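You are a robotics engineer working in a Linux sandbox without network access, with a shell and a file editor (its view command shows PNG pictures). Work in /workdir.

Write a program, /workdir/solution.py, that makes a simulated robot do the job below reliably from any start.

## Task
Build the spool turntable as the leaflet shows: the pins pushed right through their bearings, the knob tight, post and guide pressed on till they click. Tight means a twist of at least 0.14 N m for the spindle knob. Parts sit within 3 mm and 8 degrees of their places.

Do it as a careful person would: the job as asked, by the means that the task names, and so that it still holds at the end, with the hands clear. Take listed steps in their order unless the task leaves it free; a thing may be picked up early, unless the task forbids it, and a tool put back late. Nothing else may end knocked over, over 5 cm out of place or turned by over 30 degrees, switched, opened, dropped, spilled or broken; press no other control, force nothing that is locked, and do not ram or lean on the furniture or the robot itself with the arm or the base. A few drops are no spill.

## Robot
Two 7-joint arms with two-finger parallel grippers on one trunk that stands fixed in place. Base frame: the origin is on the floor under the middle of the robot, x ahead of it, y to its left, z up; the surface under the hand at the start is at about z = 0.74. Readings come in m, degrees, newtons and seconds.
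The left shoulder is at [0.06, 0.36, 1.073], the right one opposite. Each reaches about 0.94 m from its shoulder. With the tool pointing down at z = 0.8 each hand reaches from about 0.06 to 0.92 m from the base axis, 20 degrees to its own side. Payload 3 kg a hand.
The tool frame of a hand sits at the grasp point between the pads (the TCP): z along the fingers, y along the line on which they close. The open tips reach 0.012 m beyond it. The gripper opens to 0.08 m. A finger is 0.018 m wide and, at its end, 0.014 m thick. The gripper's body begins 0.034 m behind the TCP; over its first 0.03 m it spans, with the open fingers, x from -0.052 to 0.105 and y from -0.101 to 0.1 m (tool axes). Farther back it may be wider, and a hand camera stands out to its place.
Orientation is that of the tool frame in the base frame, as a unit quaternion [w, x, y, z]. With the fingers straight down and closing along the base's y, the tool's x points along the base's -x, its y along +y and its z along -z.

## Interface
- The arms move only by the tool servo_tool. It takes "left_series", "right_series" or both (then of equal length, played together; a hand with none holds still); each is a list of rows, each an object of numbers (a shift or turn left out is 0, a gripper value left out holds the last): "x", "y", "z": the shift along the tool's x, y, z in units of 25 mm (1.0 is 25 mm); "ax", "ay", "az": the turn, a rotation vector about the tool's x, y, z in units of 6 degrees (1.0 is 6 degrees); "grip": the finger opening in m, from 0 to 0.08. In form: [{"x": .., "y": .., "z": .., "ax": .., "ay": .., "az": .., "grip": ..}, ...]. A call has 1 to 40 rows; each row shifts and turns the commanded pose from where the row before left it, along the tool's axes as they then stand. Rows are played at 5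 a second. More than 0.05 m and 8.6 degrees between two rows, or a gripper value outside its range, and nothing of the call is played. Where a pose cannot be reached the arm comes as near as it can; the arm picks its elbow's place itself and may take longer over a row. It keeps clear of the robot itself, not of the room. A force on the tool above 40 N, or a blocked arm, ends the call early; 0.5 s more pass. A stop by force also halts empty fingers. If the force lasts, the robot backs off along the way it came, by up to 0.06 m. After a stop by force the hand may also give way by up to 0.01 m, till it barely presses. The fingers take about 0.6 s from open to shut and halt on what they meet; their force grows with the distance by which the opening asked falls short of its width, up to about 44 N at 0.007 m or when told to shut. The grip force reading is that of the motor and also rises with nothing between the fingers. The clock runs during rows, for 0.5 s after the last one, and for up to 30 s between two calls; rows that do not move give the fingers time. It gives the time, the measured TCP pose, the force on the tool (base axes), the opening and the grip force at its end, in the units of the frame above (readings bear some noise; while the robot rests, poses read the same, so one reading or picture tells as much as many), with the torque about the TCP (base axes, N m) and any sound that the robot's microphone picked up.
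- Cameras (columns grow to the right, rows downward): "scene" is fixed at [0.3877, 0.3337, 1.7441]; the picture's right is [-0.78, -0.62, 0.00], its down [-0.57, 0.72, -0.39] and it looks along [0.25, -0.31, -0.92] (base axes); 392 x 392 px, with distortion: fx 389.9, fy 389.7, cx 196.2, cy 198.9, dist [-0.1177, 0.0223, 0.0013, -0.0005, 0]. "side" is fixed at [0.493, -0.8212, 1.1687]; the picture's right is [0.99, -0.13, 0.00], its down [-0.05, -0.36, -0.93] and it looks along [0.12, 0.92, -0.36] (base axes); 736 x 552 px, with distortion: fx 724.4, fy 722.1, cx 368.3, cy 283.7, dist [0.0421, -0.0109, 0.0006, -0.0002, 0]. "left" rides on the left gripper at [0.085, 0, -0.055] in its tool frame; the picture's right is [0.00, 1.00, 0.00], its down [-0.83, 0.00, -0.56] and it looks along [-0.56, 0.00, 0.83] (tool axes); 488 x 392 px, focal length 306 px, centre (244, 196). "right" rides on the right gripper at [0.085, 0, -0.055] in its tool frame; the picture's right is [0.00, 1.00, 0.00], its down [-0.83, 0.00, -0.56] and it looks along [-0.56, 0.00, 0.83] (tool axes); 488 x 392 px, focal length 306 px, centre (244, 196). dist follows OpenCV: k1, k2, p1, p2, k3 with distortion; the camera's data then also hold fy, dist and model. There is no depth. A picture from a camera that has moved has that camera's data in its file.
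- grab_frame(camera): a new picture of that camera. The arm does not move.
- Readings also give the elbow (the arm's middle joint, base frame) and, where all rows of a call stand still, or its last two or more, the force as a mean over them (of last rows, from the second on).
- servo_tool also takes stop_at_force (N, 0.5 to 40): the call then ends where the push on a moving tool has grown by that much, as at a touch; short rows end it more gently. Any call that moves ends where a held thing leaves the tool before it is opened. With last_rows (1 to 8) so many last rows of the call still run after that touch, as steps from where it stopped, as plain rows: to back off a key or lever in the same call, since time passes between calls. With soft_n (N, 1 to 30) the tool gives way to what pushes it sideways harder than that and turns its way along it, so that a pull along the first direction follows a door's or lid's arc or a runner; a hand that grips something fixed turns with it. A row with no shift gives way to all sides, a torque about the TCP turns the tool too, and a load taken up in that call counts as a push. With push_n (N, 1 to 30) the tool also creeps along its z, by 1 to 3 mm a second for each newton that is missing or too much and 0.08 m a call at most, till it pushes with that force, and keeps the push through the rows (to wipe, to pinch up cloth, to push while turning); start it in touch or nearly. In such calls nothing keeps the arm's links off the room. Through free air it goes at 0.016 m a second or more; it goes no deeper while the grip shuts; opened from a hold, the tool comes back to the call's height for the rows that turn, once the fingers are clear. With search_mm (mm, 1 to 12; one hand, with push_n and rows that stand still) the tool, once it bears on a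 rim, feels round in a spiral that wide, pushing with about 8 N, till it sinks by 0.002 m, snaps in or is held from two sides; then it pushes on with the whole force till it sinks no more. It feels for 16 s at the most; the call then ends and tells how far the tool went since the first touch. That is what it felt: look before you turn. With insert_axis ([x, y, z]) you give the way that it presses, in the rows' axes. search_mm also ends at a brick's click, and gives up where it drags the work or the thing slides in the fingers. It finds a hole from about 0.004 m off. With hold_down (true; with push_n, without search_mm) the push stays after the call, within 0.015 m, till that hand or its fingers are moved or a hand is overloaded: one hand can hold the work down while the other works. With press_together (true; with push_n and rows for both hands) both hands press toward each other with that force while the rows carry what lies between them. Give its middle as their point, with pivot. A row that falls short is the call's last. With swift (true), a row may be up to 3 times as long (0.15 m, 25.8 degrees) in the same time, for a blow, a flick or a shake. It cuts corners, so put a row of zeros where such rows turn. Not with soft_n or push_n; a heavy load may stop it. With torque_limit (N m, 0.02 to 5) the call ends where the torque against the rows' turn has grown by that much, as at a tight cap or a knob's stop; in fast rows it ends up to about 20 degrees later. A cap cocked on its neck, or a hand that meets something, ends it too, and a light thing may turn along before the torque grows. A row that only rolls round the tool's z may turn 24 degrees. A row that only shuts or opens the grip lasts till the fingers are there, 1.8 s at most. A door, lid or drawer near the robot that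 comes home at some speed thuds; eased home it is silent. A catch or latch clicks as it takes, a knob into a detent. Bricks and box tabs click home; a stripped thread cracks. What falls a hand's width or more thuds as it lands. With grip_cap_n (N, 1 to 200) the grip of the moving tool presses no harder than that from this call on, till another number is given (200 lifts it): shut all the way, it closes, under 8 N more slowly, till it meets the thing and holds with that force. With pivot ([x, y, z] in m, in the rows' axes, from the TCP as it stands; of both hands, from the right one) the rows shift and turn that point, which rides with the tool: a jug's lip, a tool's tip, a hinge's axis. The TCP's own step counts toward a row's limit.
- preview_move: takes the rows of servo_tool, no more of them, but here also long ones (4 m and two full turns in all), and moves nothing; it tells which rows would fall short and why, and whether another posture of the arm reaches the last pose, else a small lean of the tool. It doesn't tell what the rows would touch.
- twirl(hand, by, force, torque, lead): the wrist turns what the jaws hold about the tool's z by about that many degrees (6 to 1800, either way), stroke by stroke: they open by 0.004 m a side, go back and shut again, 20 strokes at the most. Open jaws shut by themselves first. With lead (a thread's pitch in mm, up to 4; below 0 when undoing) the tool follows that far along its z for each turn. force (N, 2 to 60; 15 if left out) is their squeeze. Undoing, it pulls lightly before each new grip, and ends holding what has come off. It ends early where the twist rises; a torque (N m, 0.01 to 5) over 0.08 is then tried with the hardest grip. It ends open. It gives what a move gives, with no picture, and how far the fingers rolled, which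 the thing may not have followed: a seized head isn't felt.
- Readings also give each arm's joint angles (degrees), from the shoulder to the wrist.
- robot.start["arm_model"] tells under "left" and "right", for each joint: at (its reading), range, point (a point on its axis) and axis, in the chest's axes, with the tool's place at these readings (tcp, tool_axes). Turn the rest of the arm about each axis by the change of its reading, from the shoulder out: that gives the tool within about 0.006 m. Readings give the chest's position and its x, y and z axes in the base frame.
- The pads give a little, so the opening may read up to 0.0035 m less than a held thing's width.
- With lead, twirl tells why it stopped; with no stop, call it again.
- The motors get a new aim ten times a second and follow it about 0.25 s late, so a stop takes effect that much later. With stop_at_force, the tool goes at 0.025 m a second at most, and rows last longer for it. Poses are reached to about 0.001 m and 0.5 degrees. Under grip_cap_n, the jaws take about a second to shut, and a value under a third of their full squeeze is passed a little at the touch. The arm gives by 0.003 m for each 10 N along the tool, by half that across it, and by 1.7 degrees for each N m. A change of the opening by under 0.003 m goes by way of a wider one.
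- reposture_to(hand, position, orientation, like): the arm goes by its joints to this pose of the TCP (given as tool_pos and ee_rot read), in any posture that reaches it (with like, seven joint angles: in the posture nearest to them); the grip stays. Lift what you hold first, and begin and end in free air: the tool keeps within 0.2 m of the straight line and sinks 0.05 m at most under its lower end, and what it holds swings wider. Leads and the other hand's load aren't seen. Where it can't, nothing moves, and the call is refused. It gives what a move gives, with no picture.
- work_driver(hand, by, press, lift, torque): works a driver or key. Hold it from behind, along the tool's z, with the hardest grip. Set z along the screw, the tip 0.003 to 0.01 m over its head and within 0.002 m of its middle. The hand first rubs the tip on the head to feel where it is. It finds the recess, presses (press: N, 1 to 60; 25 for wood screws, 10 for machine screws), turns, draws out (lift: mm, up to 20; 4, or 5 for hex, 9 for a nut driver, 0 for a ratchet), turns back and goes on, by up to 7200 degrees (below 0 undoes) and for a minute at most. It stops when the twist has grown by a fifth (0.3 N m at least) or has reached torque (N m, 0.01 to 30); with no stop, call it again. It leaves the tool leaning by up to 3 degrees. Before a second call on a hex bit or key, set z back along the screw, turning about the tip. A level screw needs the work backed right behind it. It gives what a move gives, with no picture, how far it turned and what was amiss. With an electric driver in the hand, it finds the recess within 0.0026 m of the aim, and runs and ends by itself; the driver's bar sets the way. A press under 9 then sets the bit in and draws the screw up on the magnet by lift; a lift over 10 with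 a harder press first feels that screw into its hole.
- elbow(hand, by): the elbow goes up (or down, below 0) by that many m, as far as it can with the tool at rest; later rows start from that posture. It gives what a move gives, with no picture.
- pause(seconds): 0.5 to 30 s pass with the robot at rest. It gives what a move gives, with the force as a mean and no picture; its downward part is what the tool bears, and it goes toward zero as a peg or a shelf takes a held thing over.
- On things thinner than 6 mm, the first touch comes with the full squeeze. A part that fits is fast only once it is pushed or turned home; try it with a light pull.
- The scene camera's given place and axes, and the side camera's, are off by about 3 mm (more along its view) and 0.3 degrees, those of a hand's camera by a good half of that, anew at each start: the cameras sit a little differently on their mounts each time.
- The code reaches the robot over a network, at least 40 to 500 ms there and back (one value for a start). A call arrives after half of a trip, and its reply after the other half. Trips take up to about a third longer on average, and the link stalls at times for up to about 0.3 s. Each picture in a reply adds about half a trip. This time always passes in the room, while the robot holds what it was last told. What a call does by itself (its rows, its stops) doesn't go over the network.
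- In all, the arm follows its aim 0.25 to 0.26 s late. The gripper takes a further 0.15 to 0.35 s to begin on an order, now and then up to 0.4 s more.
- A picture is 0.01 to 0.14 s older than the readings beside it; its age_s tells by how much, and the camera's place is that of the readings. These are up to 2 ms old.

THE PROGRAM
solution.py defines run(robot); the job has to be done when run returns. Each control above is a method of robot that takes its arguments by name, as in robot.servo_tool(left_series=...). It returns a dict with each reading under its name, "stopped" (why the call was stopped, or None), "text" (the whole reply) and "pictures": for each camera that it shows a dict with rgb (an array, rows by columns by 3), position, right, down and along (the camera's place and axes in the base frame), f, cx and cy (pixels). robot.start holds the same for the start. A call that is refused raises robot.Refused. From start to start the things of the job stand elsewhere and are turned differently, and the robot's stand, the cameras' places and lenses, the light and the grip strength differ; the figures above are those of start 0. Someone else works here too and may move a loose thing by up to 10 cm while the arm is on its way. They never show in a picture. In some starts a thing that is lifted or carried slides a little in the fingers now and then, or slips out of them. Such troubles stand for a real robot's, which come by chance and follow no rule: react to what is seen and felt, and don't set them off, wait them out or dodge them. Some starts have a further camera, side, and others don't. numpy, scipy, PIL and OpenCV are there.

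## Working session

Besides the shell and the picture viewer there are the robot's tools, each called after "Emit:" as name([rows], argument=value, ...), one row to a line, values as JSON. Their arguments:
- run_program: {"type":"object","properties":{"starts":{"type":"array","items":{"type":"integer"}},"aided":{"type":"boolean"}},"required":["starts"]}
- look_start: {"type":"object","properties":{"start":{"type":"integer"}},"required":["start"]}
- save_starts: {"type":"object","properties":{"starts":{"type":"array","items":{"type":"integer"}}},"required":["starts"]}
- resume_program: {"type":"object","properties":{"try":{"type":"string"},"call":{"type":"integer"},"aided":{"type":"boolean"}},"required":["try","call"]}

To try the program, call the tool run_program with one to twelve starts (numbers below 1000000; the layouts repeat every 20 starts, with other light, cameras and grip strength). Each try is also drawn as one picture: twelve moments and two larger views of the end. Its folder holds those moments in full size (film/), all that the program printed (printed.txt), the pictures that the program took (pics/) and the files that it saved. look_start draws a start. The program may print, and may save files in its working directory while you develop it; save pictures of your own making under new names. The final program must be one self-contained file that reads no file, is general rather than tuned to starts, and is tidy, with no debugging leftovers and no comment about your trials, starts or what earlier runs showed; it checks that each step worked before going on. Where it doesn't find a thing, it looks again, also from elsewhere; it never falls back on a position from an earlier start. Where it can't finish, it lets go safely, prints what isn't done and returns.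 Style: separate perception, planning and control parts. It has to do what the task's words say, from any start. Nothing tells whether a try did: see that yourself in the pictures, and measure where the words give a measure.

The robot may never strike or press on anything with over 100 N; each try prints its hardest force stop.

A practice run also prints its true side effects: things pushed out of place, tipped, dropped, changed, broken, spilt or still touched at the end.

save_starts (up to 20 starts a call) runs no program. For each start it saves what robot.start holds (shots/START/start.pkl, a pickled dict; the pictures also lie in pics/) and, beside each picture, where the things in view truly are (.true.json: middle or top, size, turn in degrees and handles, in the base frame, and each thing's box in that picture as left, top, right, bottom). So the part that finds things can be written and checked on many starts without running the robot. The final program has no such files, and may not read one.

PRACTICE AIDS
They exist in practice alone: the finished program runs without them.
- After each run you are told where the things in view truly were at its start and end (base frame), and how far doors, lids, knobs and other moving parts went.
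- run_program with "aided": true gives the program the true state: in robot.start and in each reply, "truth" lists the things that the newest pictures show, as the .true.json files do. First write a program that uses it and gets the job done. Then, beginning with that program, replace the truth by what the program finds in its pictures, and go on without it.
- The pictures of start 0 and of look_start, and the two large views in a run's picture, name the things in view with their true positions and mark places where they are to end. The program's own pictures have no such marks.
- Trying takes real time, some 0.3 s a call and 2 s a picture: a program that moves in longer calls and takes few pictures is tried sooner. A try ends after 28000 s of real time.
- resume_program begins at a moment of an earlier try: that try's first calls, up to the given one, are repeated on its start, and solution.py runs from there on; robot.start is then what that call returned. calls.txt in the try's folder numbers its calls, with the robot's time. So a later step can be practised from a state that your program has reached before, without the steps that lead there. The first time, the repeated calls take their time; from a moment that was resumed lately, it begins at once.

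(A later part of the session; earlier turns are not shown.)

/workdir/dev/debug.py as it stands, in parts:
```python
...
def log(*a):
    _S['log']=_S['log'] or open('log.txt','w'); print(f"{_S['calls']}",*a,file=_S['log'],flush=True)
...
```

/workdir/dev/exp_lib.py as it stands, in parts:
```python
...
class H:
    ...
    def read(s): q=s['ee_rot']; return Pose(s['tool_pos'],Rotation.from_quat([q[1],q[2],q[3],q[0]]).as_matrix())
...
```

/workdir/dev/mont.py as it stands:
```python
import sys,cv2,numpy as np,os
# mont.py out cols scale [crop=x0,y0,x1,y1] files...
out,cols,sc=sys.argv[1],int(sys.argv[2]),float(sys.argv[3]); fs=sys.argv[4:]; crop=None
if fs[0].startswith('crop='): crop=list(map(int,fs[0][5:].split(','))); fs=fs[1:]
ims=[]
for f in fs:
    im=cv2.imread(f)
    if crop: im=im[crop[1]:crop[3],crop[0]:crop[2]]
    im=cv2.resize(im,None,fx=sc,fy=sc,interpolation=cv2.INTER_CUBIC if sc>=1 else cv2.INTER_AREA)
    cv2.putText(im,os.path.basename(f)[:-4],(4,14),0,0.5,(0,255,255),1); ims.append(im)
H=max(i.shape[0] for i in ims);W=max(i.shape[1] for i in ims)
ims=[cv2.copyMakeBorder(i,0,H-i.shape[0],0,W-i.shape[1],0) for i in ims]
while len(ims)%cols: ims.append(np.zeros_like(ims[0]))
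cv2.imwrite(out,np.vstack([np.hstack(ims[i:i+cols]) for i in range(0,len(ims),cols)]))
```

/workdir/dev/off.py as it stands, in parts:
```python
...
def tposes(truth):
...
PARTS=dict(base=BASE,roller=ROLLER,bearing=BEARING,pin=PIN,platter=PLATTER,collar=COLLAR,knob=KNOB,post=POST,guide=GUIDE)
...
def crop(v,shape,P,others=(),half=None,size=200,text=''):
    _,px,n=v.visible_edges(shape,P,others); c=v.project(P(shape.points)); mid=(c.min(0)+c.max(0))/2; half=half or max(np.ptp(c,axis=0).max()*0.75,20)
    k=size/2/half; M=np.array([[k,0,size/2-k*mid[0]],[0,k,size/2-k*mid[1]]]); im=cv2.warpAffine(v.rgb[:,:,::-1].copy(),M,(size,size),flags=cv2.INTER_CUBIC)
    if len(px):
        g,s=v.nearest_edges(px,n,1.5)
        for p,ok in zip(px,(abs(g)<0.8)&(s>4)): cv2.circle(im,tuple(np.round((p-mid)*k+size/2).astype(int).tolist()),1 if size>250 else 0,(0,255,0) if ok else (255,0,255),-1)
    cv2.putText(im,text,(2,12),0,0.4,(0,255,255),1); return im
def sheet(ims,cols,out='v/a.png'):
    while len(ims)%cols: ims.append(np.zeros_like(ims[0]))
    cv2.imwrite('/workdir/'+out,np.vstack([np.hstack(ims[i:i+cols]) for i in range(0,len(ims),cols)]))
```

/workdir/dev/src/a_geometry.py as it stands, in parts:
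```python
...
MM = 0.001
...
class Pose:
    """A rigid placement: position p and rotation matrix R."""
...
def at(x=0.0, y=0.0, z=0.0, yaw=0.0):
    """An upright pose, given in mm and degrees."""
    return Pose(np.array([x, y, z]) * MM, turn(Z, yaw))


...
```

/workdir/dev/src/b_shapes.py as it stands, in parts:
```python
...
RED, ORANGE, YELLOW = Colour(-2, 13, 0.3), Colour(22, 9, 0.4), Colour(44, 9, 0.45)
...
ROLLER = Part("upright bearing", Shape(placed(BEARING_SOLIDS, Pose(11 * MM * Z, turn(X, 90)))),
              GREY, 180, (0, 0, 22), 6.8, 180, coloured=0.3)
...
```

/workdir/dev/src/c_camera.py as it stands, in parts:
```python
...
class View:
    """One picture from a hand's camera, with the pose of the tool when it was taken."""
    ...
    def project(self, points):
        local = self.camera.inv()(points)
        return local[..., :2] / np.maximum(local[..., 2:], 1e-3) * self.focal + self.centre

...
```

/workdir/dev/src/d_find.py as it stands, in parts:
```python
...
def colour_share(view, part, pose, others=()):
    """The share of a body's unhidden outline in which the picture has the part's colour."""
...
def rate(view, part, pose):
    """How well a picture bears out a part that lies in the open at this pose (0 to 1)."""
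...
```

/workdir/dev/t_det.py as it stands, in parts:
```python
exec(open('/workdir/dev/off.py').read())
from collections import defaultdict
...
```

Emit:
run_program(starts=[3,8,10], aided=true)

```text
start 3: the program ran to its end; ended at 297 s after 142 calls; force stops 0; side effects: tt base is still touched; picture: runs/017_start3/film.png
truly, at the start (base frame, m): turntable base middle [0.535, 0.011, 0.772], turned 30.0 degrees; ball bearing middle [0.539, 0.399, 0.757], turned -6.0 degrees; axle pin middle [0.449, 0.407, 0.753], turned 174.0 degrees; ball bearing middle [0.533, 0.344, 0.757], turned -6.0 degrees; axle pin middle [0.444, 0.353, 0.753], turned 174.0 degrees; ball bearing middle [0.528, 0.289, 0.757], turned -6.0 degrees; axle pin middle [0.438, 0.298, 0.753], turned 174.0 degrees; spool platter middle [0.498, -0.235, 0.756], turned -90.0 degrees; ball bearing middle [0.478, 0.254, 0.749], turned -96.0 degrees; spool collar middle [0.508, -0.394, 0.753], turned 178.0 degrees; spindle knob middle [0.363, -0.287, 0.746], turned 21.0 degrees; guide post middle [0.521, 0.204, 0.777], turned -96.0 degrees; filament guide middle [0.426, 0.179, 0.762], turned 160.0 degrees; platter tray middle [0.498, -0.28, 0.746], turned -90.0 degrees; bearing tray middle [0.471, 0.305, 0.748], turned -96.0 degrees; turntable leaflet middle [0.835, 0.098, 0.873], turned -85.0 degrees
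truly, at the end (base frame, m): turntable base middle [0.534, 0.01, 0.772], turned 29.0 degrees; ball bearing middle [0.539, 0.398, 0.757], turned -6.0 degrees; axle pin middle [0.449, 0.407, 0.753], turned 175.0 degrees; ball bearing middle [0.508, 0.048, 0.761], turned 0.0 degrees; axle pin middle [0.444, 0.352, 0.753], turned 174.0 degrees; ball bearing middle [0.462, -0.03, 0.761], turned -61.0 degrees; axle pin middle [0.438, 0.297, 0.753], turned 174.0 degrees; spool platter middle [0.498, -0.235, 0.756], turned -90.0 degrees; ball bearing middle [0.478, 0.253, 0.749], turned -96.0 degrees; spool collar middle [0.508, -0.394, 0.753], turned 178.0 degrees; spindle knob middle [0.363, -0.287, 0.746], turned 21.0 degrees; guide post middle [0.521, 0.204, 0.777], turned -96.0 degrees; filament guide middle [0.426, 0.179, 0.762], turned 160.0 degrees; turntable leaflet middle [0.835, 0.098, 0.873], turned -85.0 degrees; bearing tray middle [0.471, 0.304, 0.748], turned -96.0 degrees; green wiping cloth middle [0.456, 0.732, 0.763], its own corners [[0.416, 0.837, 0.742], [0.421, 0.75, 0.741], [0.52, 0.653, 0.741], [0.428, 0.778, 0.764]], 18% lying open
bearing 1 in its fork: the jaws did not close on the upright bearing; trying again.
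bearing 2 in its fork: the hand met something on the way down; trying again.
bearing 3 in its fork: the jaws did not close on the upright bearing; trying again.
^^
  File "solution.py", line 1483, in _setback
    def _setback(s,*a): Exception.__init__(s,*a); log('SETBACK',*a); _S['setbacks']=_S.get('setbacks',0)+1; assert _S['setbacks']<=MAX_SETBACKS,'dev: too many setbacks'
                                                                                                                   ^^^^^^^^^^^^^^^^^^^^^^^^^^^^
AssertionError: dev: too many setbacks

start 8: the program ran to its end; ended at 238 s after 108 calls; force stops 0; side effects: none; picture: runs/017_start8/film.png
truly, at the start (base frame, m): turntable base middle [0.458, 0.105, 0.772], turned 92.0 degrees; ball bearing middle [0.614, 0.486, 0.757], turned -1.0 degrees; axle pin middle [0.524, 0.488, 0.753], turned 179.0 degrees; ball bearing middle [0.613, 0.431, 0.757], turned -1.0 degrees; axle pin middle [0.523, 0.433, 0.753], turned 179.0 degrees; ball bearing middle [0.611, 0.376, 0.757], turned -1.0 degrees; axle pin middle [0.521, 0.378, 0.753], turned 179.0 degrees; spool platter middle [0.548, -0.135, 0.756], turned -90.0 degrees; ball bearing middle [0.564, 0.337, 0.749], turned -91.0 degrees; spool collar middle [0.571, -0.287, 0.753], turned 25.0 degrees; spindle knob middle [0.544, -0.386, 0.746], turned -173.0 degrees; guide post middle [0.611, 0.291, 0.777], turned -91.0 degrees; filament guide middle [0.428, 0.286, 0.756], turned -146.0 degrees; turntable leaflet middle [0.841, 0.018, 0.873], turned -82.0 degrees; platter tray middle [0.548, -0.18, 0.746], turned -90.0 degrees; bearing tray middle [0.553, 0.387, 0.748], turned -91.0 degrees
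truly, at the end (base frame, m): turntable base middle [0.458, 0.105, 0.772], turned 92.0 degrees; ball bearing middle [0.614, 0.486, 0.757], turned -2.0 degrees; axle pin middle [0.524, 0.488, 0.753], turned 178.0 degrees; ball bearing middle [0.613, 0.431, 0.757], turned -2.0 degrees; axle pin middle [0.523, 0.433, 0.753], turned 178.0 degrees; ball bearing middle [0.413, 0.099, 0.761], turned -118.0 degrees; axle pin middle [0.521, 0.378, 0.753], turned 178.0 degrees; spool platter middle [0.548, -0.135, 0.756], turned -90.0 degrees; ball bearing middle [0.563, 0.337, 0.749], turned -92.0 degrees; spool collar middle [0.571, -0.287, 0.753], turned 25.0 degrees; spindle knob middle [0.544, -0.386, 0.746], turned -173.0 degrees; guide post middle [0.61, 0.291, 0.777], turned -95.0 degrees; filament guide middle [0.428, 0.286, 0.756], turned -146.0 degrees; bearing tray middle [0.553, 0.387, 0.748], turned -92.0 degrees; printed pulley middle [0.448, -0.58, 0.753], turned -90.0 degrees; printed cube middle [0.448, -0.67, 0.757], turned -82.0 degrees
bearing 1 in its fork: the jaws did not close on the upright bearing; trying again.
bearing 1 in its fork: the hand does not get to where it is sent; trying again.
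bearing 1 in its fork: the hand met something on the way down; trying again.
^^
  File "solution.py", line 1483, in _setback
    def _setback(s,*a): Exception.__init__(s,*a); log('SETBACK',*a); _S['setbacks']=_S.get('setbacks',0)+1; assert _S['setbacks']<=MAX_SETBACKS,'dev: too many setbacks'
                                                                                                                   ^^^^^^^^^^^^^^^^^^^^^^^^^^^^
AssertionError: dev: too many setbacks

start 10: the program ran to its end; ended at 481 s after 187 calls; force stops 0; side effects: none; picture: runs/017_start10/film.png
truly, at the start (base frame, m): turntable base middle [0.697, -0.007, 0.772], turned -91.0 degrees; ball bearing middle [0.699, 0.394, 0.757], turned 2.0 degrees; axle pin middle [0.609, 0.391, 0.753], turned -178.0 degrees; ball bearing middle [0.701, 0.339, 0.757], turned 2.0 degrees; axle pin middle [0.611, 0.336, 0.753], turned -178.0 degrees; ball bearing middle [0.704, 0.284, 0.757], turned 2.0 degrees; axle pin middle [0.614, 0.281, 0.753], turned -178.0 degrees; spool platter middle [0.626, -0.244, 0.756], turned -85.0 degrees; ball bearing middle [0.652, 0.223, 0.749], turned 44.0 degrees; spool collar middle [0.807, -0.367, 0.747], turned -5.0 degrees; spindle knob middle [0.52, -0.088, 0.746], turned -119.0 degrees; guide post middle [0.709, 0.2, 0.777], turned -88.0 degrees; filament guide middle [0.554, 0.035, 0.756], turned -31.0 degrees; platter tray middle [0.63, -0.289, 0.746], turned -85.0 degrees; bearing tray middle [0.645, 0.292, 0.748], turned -88.0 degrees
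truly, at the end (base frame, m): turntable base middle [0.697, -0.007, 0.772], turned -91.0 degrees; ball bearing middle [0.698, 0.075, 0.761], turned 2.0 degrees; axle pin middle [0.609, 0.39, 0.753], turned -178.0 degrees; ball bearing middle [0.742, -0.003, 0.761], turned 59.0 degrees; axle pin middle [0.611, 0.335, 0.753], turned -178.0 degrees; ball bearing middle [0.703, 0.284, 0.757], turned 2.0 degrees; axle pin middle [0.613, 0.28, 0.753], turned -178.0 degrees; spool platter middle [0.626, -0.244, 0.756], turned -85.0 degrees; ball bearing middle [0.652, 0.223, 0.749], turned 44.0 degrees; spool collar middle [0.807, -0.367, 0.747], turned -5.0 degrees; spindle knob middle [0.52, -0.088, 0.746], turned -119.0 degrees; guide post middle [0.708, 0.199, 0.777], turned -88.0 degrees; filament guide middle [0.554, 0.035, 0.756], turned -31.0 degrees; bearing tray middle [0.644, 0.292, 0.748], turned -88.0 degrees; turntable leaflet middle [0.94, 0.001, 0.873], turned -98.0 degrees; printed pulley middle [0.548, -0.68, 0.753], turned -90.0 degrees
bearing 1 in its fork: the hand met something on the way down; trying again.
bearing 1 in its fork: the jaws did not close on the upright bearing; trying again.
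bearing 1 in its fork: the jaws did not close on the upright bearing; trying again.
^^
  File "solution.py", line 1483, in _setback
    def _setback(s,*a): Exception.__init__(s,*a); log('SETBACK',*a); _S['setbacks']=_S.get('setbacks',0)+1; assert _S['setbacks']<=MAX_SETBACKS,'dev: too many setbacks'
                                                                                                                   ^^^^^^^^^^^^^^^^^^^^^^^^^^^^
AssertionError: dev: too many setbacks
```

```bash
cd /workdir; cat > dev/lg.sh <<'E'
#!/bin/bash
# lg.sh RUN [from to] : compact log between call numbers
awk -v a=${2:-0} -v b=${3:-99999} '($1+0>=a && $1+0<=b) || $1+0==0' runs/$1/log.txt | sed -E 's/  +/ /g; s/\[ /[/g; s/ \]/]/g; s/ Tz [-0-9.]+//; s/\{.stop_at_force.: ([0-9.]+)\}/f\1/; s/ t [0-9]+//' | cut -c1-${W:-210}
E
dev/lg.sh 017_start8 | grep -v "move<travel\|move<park\|move<rise" | head -70
```

```text
7 leaflet (array([805.6, 31.4, 857.4]), array([-85.7, -11.6, 50.1]), array([-230.3, 237.1]))
24 mount [-1. -0.4 0.4] 0.99
24 mount [1.3 -1.3 -1.6] 0.95
24 spot base 009_survey []
24 spot base 011_survey []
24 spot base 013_survey []
24 spot base 015_survey []
24 spot base 018_survey ['[459.4 74.3 739.4]|92 0.63']
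24 spot base 020_survey []
24 spot base 022_survey []
24 spot base 024_survey []
26 spot base 026_locate_base ['[459.1 74.8 739.5]|92 0.64']
26 STEP bearing 1 in its fork
26 spot upright bearing 009_survey ['[553.9 -155.9 743.]|-2 0.47', '[460. 22.2 743.1]|81 0.40', '[554.2 -112.7 742.9]|5 0.38', '[446.7 -308.7 742.9]|104 0.37']
26 spot upright bearing 011_survey ['[542.7 -156.3 743.]|5 0.46', '[555.6 -114.9 743.1]|163 0.37', '[542.7 -113.1 743.]|2 0.34']
26 spot upright bearing 013_survey []
26 spot upright bearing 015_survey ['[634.1 -320.8 743.]|-171 0.35']
26 spot upright bearing 018_survey ['[565.6 338.6 742.3]|139 0.77', '[465.2 68.6 743.]|-48 0.52', '[500.9 97.9 743.1]|139 0.43', '[461.9 20.3 743.]|3 0.39', '[429.1 148.3 742.6]|21 0.36']
26 spot upright bearing 020_survey ['[605.9 299.3 743.1]|94 0.46', '[612.5 322.6 742.8]|86 0.39', '[652.4 -48.5 743.]|104 0.36', '[651.5 246.7 743.]|64 0.27']
26 spot upright bearing 022_survey ['[614.5 486.3 742.5]|178 0.53', '[615.2 430.6 742.3]|178 0.51', '[607.4 287.9 743.]|89 0.44', '[609.8 265. 743.1]|90 0.42', '[565.7 339.6 742.9]|161 0.39']
26 spot upright bearing 024_survey ['[566.5 335.8 742.8]|68 0.69', '[608.7 375.4 742.9]|173 0.65', '[617.3 486.8 742.4]|-2 0.49', '[609.3 431.5 742.7]|-0 0.45', '[641.5 260.8 743.4]|154 0.44']
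28 spot upright bearing 028_size_up ['[616.7 431.4 742.8]|-2 0.55', '[615.2 375. 742.8]|-1 0.49', '[671.4 247.4 743.4]|145 0.48', '[633.5 374.6 743.7]|-1 0.38', '[567. 335.1 743.]|67 0.35']
28 spot post 009_survey []
28 spot post 011_survey ['[571.5 -108.1 743.3]|0 0.26']
28 spot post 013_survey []
28 spot post 015_survey []
28 spot post 018_survey ['[457.1 77.4 743.3]|0 0.39', '[478.6 105.1 743.2]|0 0.31', '[538.3 303.6 742.8]|0 0.28', '[452.7 32.5 743.]|0 0.26']
28 spot post 020_survey ['[610.8 291.3 744.6]|0 0.71', '[745.1 -2.5 742.8]|0 0.32']
28 spot post 022_survey ['[611.6 288.9 743.5]|0 0.69', '[572.2 348.1 743.3]|0 0.39', '[612.6 377.3 742.8]|0 0.28', '[611.5 475.3 742.7]|0 0.25']
28 spot post 024_survey ['[613.3 289.5 742.6]|0 0.52', '[537.5 348.1 742.9]|0 0.34', '[578.3 473.8 742.9]|0 0.25']
30 refine upright bearing [564.9 335.5 745.7]|-121 0.44
32 refine upright bearing [565.7 339. 735.7]|-31 0.48
33 > l probe<take 11 f3.0 [565.4 339.2 777.5]|149 F [0.3 -0.4 0.5] w 19.0 
34 . l move<settle 1 [565.4 338.8 777.2]|149 F [0.5 -0.1 -0.6] w 19.0 
34 settle err [-0.3 -0.2 -0.4]
35 > l probe<take 7 f3.0 STOP [565.9 338.2 764.6]|149 F [-0.2 0.3 0.5] w 19.0 
36 . l move<take 1 [566.1 338.1 765.7]|149 F [0.7 1. -0.3] w 19.0 
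37 . l set_opening<take 1 [566.1 338.1 765.7]|149 F [-0.5 0.7 -0.1] w 0.0 
38 . l set_opening<release 1 [566.1 338.1 765.7]|149 F [0.3 0. 0.] w 9.8 
38 SETBACK the jaws did not close on the upright bearing
41 spot upright bearing 041_size_up ['[611.5 375.9 744.]|-2 0.64', '[612. 433.1 743.2]|-3 0.57', '[438.9 292. 742.6]|6 0.47', '[564.1 336.3 741.2]|80 0.40', '[527.4 380.2 742.8]|13 0.40']
43 refine upright bearing [564.8 336.1 742.3]|80 0.41
47 refine upright bearing [563.6 336.4 736.]|172 0.58
48 > l probe<take 18 f3.0 [520.7 302.1 787.9]|107 F [-0.2 0.1 0.3] w 18.1 
49 . l move<settle 1 [520.6 302.1 787.9]|108 F [-0.6 -0.1 0.1] w 18.1 
50 . l move<settle 3 [535.6 299.9 782.7]|127 F [-0.1 0.6 -0.2] w 18.1 
51 . l move<settle 2 [554.6 306.6 777.7]|140 F [1.1 -0.2 0.] w 18.1 
51 SETBACK the hand does not get to where it is sent
54 spot upright bearing 054_size_up ['[611.7 377.2 742.5]|-4 0.58', '[464.9 184. 742.9]|30 0.48', '[564.3 336.4 741.4]|-126 0.42', '[527.6 381.3 743.1]|-171 0.26']
56 refine upright bearing [561.6 338.2 736.1]|-123 0.6
60 refine upright bearing [562.9 339.9 732.1]|-2 0.42
61 > l probe<take 9 f3.0 STOP [551. 348.9 774.]|39 F [0. 0.5 -0.2] w 18.9 
61 SETBACK the hand met something on the way down
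64 spot upright bearing 064_size_up ['[609.1 376. 741.4]|1 0.68', '[617.8 432.4 742.]|-1 0.58', '[618.3 488.8 743.]|177 0.45', '[686.8 257.8 743.1]|156 0.44', '[630.7 376.5 744.]|1 0.42']
66 refine upright bearing [612.8 375.1 737.7]|-1 0.61
68 refine upright bearing [610.5 375.1 744.9]|-1 0.66
69 > l probe<take 3 f3.0 [612.1 373.2 787.5]|4 F [0.7 0.3 0.4] w 18.9 
70 . l move<settle 1 [612.1 373.2 787.5]|4 F [-0.3 -0.4 -0.6] w 18.9 
71 . l move<settle 1 [610.9 373.2 787.5]|3 F [0. -0.3 -0.7] w 18.9 
72 . l move<settle 1 [611.1 374.4 787.4]|1 F [0.8 0.4 -0.6] w 18.9 
72 settle err [0.7 -0.7 0.5]
73 > l probe<take 8 f3.0 STOP [611.2 373.5 774.4]|0 F [0.3 -0.2 -0.6] w 18.9 
74 . l move<take 1 [611.7 374.7 775.4]|0 F [-0.3 0.2 0.5] w 18.9 
75 . l set_opening<take 1 [611.7 374.7 775.4]|0 F [0.2 0.5 -0.7] w 6.9 
78 held upright bearing [0.3 -0.1 30.5] d [-0.9 -0.1 -0.] [-0. 0. 0.] 0.65
78 track_base [459.4 74.2 739.7]|92 d [0.2 -0.5 0.2] 0.1 0.78
80 > l probe<bring 4 f3.0 [414.4 98. 803.4]|-117 F [0.6 0.2 -0.2] w 6.9 
81 held upright bearing [-0.2 0.1 30.5] d [-0.5 0.1 0.] [0. 0. -0.] 0.67
81 track_base [459.5 74.3 740.]|92 d [0.2 0. 0.3] -0.0 0.73
82 . l move<settle 1 [413.9 97.7 804.2]|-118 F [-0.1 -0.2 -0.4] w 6.9 
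```

```bash
cd /workdir; cat >> dev/off.py <<'E'
def lv(f):
    f=glob.glob('/workdir/runs/'+f+'*.pkl')[0] if not f.endswith('.pkl') else f
    d=pickle.load(open(f,'rb')); p=dict(d['pic'],rgb=cv2.imread(f[:-3]+'png')[:,:,::-1].copy())
    v=View(p,d['w'],Pose(*d['mount']),d['cast']); v.d=d; v.tag=f.split('/')[-2][4:].replace('start','')+'/'+f.split('/')[-1][:-4]; v.T=tposes(d['truth'] or []); v.base=d['base'] and Pose(*d['base']); return v
BYNAME={p.name:p for p in PARTS.values()}; KEY={p.name:k for k,p in PARTS.items()}
E
cat > dev/a.py <<'E'
exec(open('/workdir/dev/off.py').read())
import re
for d in sorted(glob.glob('runs/017_*')):
    for l in open(d+'/log.txt'):
        m=re.match(r'(\d+) +refine (.*) \[(.*)\]\|(\S+) (\S+)',l)
        if not m: continue
        v=lv(f'{d[5:]}/{int(m[1]):03d}'); P=at(*map(float,m[3].split()),float(m[4])); part=BYNAME[m[2]]
        e=min(((P.p-Q.p)/MM for Q in v.T.get('roller',[Pose()])),key=np.linalg.norm)
        print(v.tag,e.round(1),m[5],'rate',round(rate(v,part,P),2),'red',round(colour_share(v,replace(part,colour=RED),P),2))
E
OMP_NUM_THREADS=1 python3 dev/a.py;  dev/lg.sh 017_start8 76 90;  dev/lg.sh 017_start3 128 150
```

```text
10/030_size_up [  49.2 -266.     4.6] 0.13 rate 0.0 red 0.0
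10/034_size_up [-49.8 -60.6   1.4] 0.46 rate 0.3 red 0.31
10/036_size_up [-50.4 -62.6   7.7] 0.28 rate 0.14 red 0.16
10/041_size_up [  -3.3 -389.7    0.1] 0.44 rate 0.2 red 0.0
10/043_size_up [  -1.9 -389.2   -3.2] 0.33 rate 0.18 red 0.0
10/048_size_up [  -6.8 -208.4    2.6] 0.83 rate 0.0 red 0.0
10/050_size_up [  -7.3 -208.3    4.1] 0.85 rate 0.0 red 0.0
10/058_size_up [  24.9 -287.5    6.3] 0.67 rate 0.0 red 0.0
10/060_size_up [  23.2 -285.9   11.4] 0.54 rate 0.36 red 0.0
10/073_size_up [  27.9 -271.     0.6] 0.4 rate 0.0 red 0.0
10/075_size_up [  24.6 -269.     9.2] 0.36 rate 0.22 red 0.0
10/080_size_up [ 0.1  0.6 -4.7] 0.74 rate 0.45 red 0.0
10/082_size_up [ 0.6  0.7 -6.7] 0.82 rate 0.64 red 0.0
10/092_size_up [1.7 0.2 0.2] 0.91 rate 0.51 red 0.0
10/094_size_up [ 2.   0.2 -0.2] 0.86 rate 0.55 red 0.0
10/116_size_up [ 0.5  1.  -6.6] 0.39 rate 0.38 red 0.0
10/118_size_up [-0.6  0.6 -2.3] 0.84 rate 0.46 red 0.0
10/178_size_up [-48.6 -61.8  -0.6] 0.37 rate 0.15 red 0.33
10/180_size_up [-47.9 -58.7  -7.5] 0.43 rate 0.25 red 0.37
3/030_size_up [ 0.2 -1.  -3.4] 0.58 rate 0.73 red 0.0
3/032_size_up [ 1.4 -1.2 -7.6] 0.43 rate 0.29 red 0.0
3/042_size_up [2.5 0.4 0.1] 0.72 rate 0.09 red 0.0
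3/044_size_up [1.6 0.5 0.1] 0.87 rate 0.62 red 0.0
3/070_size_up [112.3  11.5  -5.2] 0.48 rate 0.47 red 0.0
3/072_size_up [111.4  13.5  -9.7] 0.24 rate 0.0 red 0.0
3/077_size_up [-1.9 -0.3 -2.2] 0.69 rate 0.06 red 0.0
3/079_size_up [-0.2 -0.6 -5.7] 0.67 rate 0.4 red 0.0
3/089_size_up [-1.1 -0.5 -2.9] 0.66 rate 0.37 red 0.0
3/091_size_up [-1.4 -0.3 -2.2] 0.67 rate 0.31 red 0.0
3/118_size_up [ -60.3 -145.     0.3] 0.41 rate 0.12 red 0.29
3/120_size_up [ -59.8 -143.4   -1.8] 0.43 rate 0.57 red 0.28
3/132_size_up [ -59.3 -145.8   -0.7] 0.33 rate 0.19 red 0.34
3/137_size_up [103.6  14.4  -8.7] 0.55 rate 0.0 red 0.0
3/139_size_up [105.3  15.4 -13.5] 0.4 rate 0.0 red 0.0
8/030_size_up [-46.1 -40.5  -0.3] 0.44 rate 0.27 red 0.37
8/032_size_up [-45.3 -37.  -10.3] 0.48 rate 0.36 red 0.41
8/043_size_up [-46.2 -39.9  -3.7] 0.41 rate 0.17 red 0.37
8/047_size_up [-47.4 -39.6 -10. ] 0.58 rate 0.32 red 0.32
8/056_size_up [-49.4 -37.8  -9.9] 0.6 rate 0.43 red 0.5
8/060_size_up [-48.1 -36.1 -13.9] 0.42 rate 0.26 red 0.39
8/066_size_up [ 1.8 -0.9 -8.3] 0.61 rate 0.42 red 0.0
8/068_size_up [-0.5 -0.9 -1.1] 0.66 rate 0.35 red 0.0
8/094_size_up [  1.1 -55.  -13.4] 0.79 rate 0.64 red 0.0
8/096_size_up [  0.1 -54.9  -9.9] 0.33 rate 0.2 red 0.0
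8/101_size_up [ 1.1 -1.4 -1.2] 0.89 rate 0.53 red 0.0
8/103_size_up [ 2.3 -1.3 -7. ] 0.88 rate 0.62 red 0.0
76 . l move<rise 8 [610.2 372.9 863.3]|0 F [0.3 0. -0.2] w 6.9 
77 . l move<travel 18 [461.7 75. 862.]|-117 F [-0.1 -0.4 -0.4] w 6.9 
78 held upright bearing [0.3 -0.1 30.5] d [-0.9 -0.1 -0.] [-0. 0. 0.] 0.65
78 track_base [459.4 74.2 739.7]|92 d [0.2 -0.5 0.2] 0.1 0.78
79 . l move<travel 6 [415.5 98. 814.4]|-117 F [-0.1 -0.7 -0.3] w 6.9 
80 > l probe<bring 4 f3.0 [414.4 98. 803.4]|-117 F [0.6 0.2 -0.2] w 6.9 
81 held upright bearing [-0.2 0.1 30.5] d [-0.5 0.1 0.] [0. 0. -0.] 0.67
81 track_base [459.5 74.3 740.]|92 d [0.2 0. 0.3] -0.0 0.73
82 . l move<settle 1 [413.9 97.7 804.2]|-118 F [-0.1 -0.2 -0.4] w 6.9 
83 . l move<settle 1 [414.1 97.8 804.]|-118 F [0. 0.3 0.5] w 6.9 
84 . l move<settle 1 [413.2 98.9 804.]|-118 F [-0.9 0.2 -0.2] w 6.9 
84 settle err [-0.4 -0.2 -0.]
85 > l probe<sink 22 f3.0 STOP [413.4 98.4 781.7]|-118 F [1.1 0.6 0.] w 6.9 
86 . l move<lay_on 1 [413.4 98.4 781.7]|-118 F [-0.2 -1.3 0.] w 6.9 
87 . l set_opening<release 1 [413.5 98.5 782.2]|-118 F [0.2 -0.6 0.] w 16.1 
88 . l move<rise 6 [413.9 98.5 845.7]|-118 F [0.4 0. 0.4] w 16.1 
89 . l move<travel 5 [459.2 73.6 843.8]|-118 F [1.5 0.3 -0.3] w 80.0 
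90 track_base [459.4 74. 739.5]|92 d [-0.1 -0.3 -0.5] -0.0 0.77
90 confirm [413.3 98.3 749.3]|-118 d [-0.1 -0.2 -0.7] -0.0 0.81
90 STEP bearing 2 in its fork
 File "solution.py", line 1496, in run
 try: j.run()
 ~~~~~^^
 File "solution.py", line 1190, in run
 self.install(step)
 ~~~~~~~~~~~~^^^^^^
 File "solution.py", line 1449, in w
 r=old(*a,**k)
 File "solution.py", line 1201, in install
 hand = next((hand for hand in bench.hands if hand.load), None) or self.fetch(step)
 ~~~~~~~~~~^^^^^^
 File "solution.py", line 1236, in fetch
 self.take(hand, part, *plan)
 ~~~~~~~~~^^^^^^^^^^^^^^^^^^^
 File "solution.py", line 1285, in take
 raise Setback(f"the jaws did not close on the {part.name}")
 ~~~~~~~^^^^^^^^^^^^^^^^^^^^^^^^^^^^^^^^^^^^^^^^^^^^^^
 File "solution.py", line 1483, in _setback
 def _setback(s,*a): Exception.__init__(s,*a); log('SETBACK',*a); _S['setbacks']=_S.get('setbacks',0)+1; assert _S['setbacks']<=MAX_SETBACKS,'dev: too many setbacks'
 ^^^^^^^^^^^^^^^^^^^^^^^^^^^^
AssertionError: dev: too many setbacks

128 . l move<rise 7 [480.2 254.7 842.6]|-27 F [-0.9 0. 0.1] w 10.2 
129 . l move<travel 4 [463. 263.2 851.7]|-25 F [0.7 0.6 -0.3] w 80.1 
130 spot upright bearing 130_size_up ['[619.4 61.7 742.6]|135 0.54', '[581.6 159.1 742.9]|144 0.51', '[481.6 251.9 742.7]|62 0.47']
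131 . l move<travel 14 [497.8 282.9 845.2]|63 F [0. -0.3 0.7] w 80.1 
132 refine upright bearing [479.7 252.2 745.3]|-126 0.33
133 . l move<park 12 [358.3 531.2 1044.3]|0 F [0.3 0.1 0.1] w 80.1 
134 . r move<travel 18 [503.7 -24.1 848.5]|25 F [0. -1.3 -0.3] w 79.9 
135 spot upright bearing 135_size_up ['[609.7 61.1 743.]|35 0.36', '[626.8 62.8 743.6]|-65 0.31']
136 . r move<travel 8 [639.3 81.2 842.3]|35 F [-0.3 0.7 0.1] w 79.9 
137 refine upright bearing [611.6 62.4 741.3]|34 0.55
138 . r move<travel 5 [612.3 60.9 795.7]|34 F [-0.1 -0.5 0.8] w 19.4 
139 refine upright bearing [613.3 63.4 736.5]|41 0.4
140 > r probe<take 6 f3.0 [613.4 64. 773.1]|41 F [-0.3 0.2 1.8] w 19.4 
141 . r move<settle 1 [613.5 63.9 773.1]|41 F [0.4 0.7 -0.2] w 19.4 
141 settle err [0.2 0.5 0.6]
142 > r probe<take 8 f3.0 STOP [613.9 64.1 773.1]|41 F [-0.5 -1. -0.1] w 19.4 
142 SETBACK the hand met something on the way down
142 Traceback (most recent call last):
 File "solution.py", line 1496, in run
 try: j.run()
 ~~~~~^^
 File "solution.py", line 1190, in run
 self.install(step)
 ~~~~~~~~~~~~^^^^^^
 File "solution.py", line 1449, in w
 r=old(*a,**k)
 File "solution.py", line 1201, in install
 hand = next((hand for hand in bench.hands if hand.load), None) or self.fetch(step)
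 ~~~~~~~~~~^^^^^^
 File "solution.py", line 1236, in fetch
 self.take(hand, part, *plan)
 ~~~~~~~~~^^^^^^^^^^^^^^^^^^^
 File "solution.py", line 1280, in take
 raise Setback("the hand met something on the way down")
 ~~~~~~~^^^^^^^^^^^^^^^^^^^^^^^^^^^^^^^^^^^^^^^^^^
 File "solution.py", line 1483, in _setback
 def _setback(s,*a): Exception.__init__(s,*a); log('SETBACK',*a); _S['setbacks']=_S.get('setbacks',0)+1; assert _S['setbacks']<=MAX_SETBACKS,'dev: too many setbacks'
 ^^^^^^^^^^^^^^^^^^^^^^^^^^^^
AssertionError: dev: too many setbacks

142 END done 2
```

```bash
cd /workdir; cat > dev/a.py <<'E'
exec(open('/workdir/dev/off.py').read())
ims=[]
for f in ('3/028','3/030','3/032','10/078','10/080','10/082','8/099','8/101','8/103'):
    v=lv('017_start'+f); P=min(v.T['roller'],key=lambda P:abs(v.project(P.p)[0]-244))
    ims.append(crop(v,ROLLER.shape,P,text=f,size=200))
for f in ('3/024','10/024','8/024'):
    v=lv('017_start'+f); P=sorted(v.T['roller'],key=lambda P:P.p[1])[1]
    ims.append(crop(v,ROLLER.shape,P,text=f,size=200,half=85))
sheet(ims,6)
E
OMP_NUM_THREADS=1 python3 dev/a.py; python3 dev/mont.py v/b.png 3 0.9 runs/017_start8/{024_survey,081_bring,090_confirm}.png
```

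```text
(no output)
```

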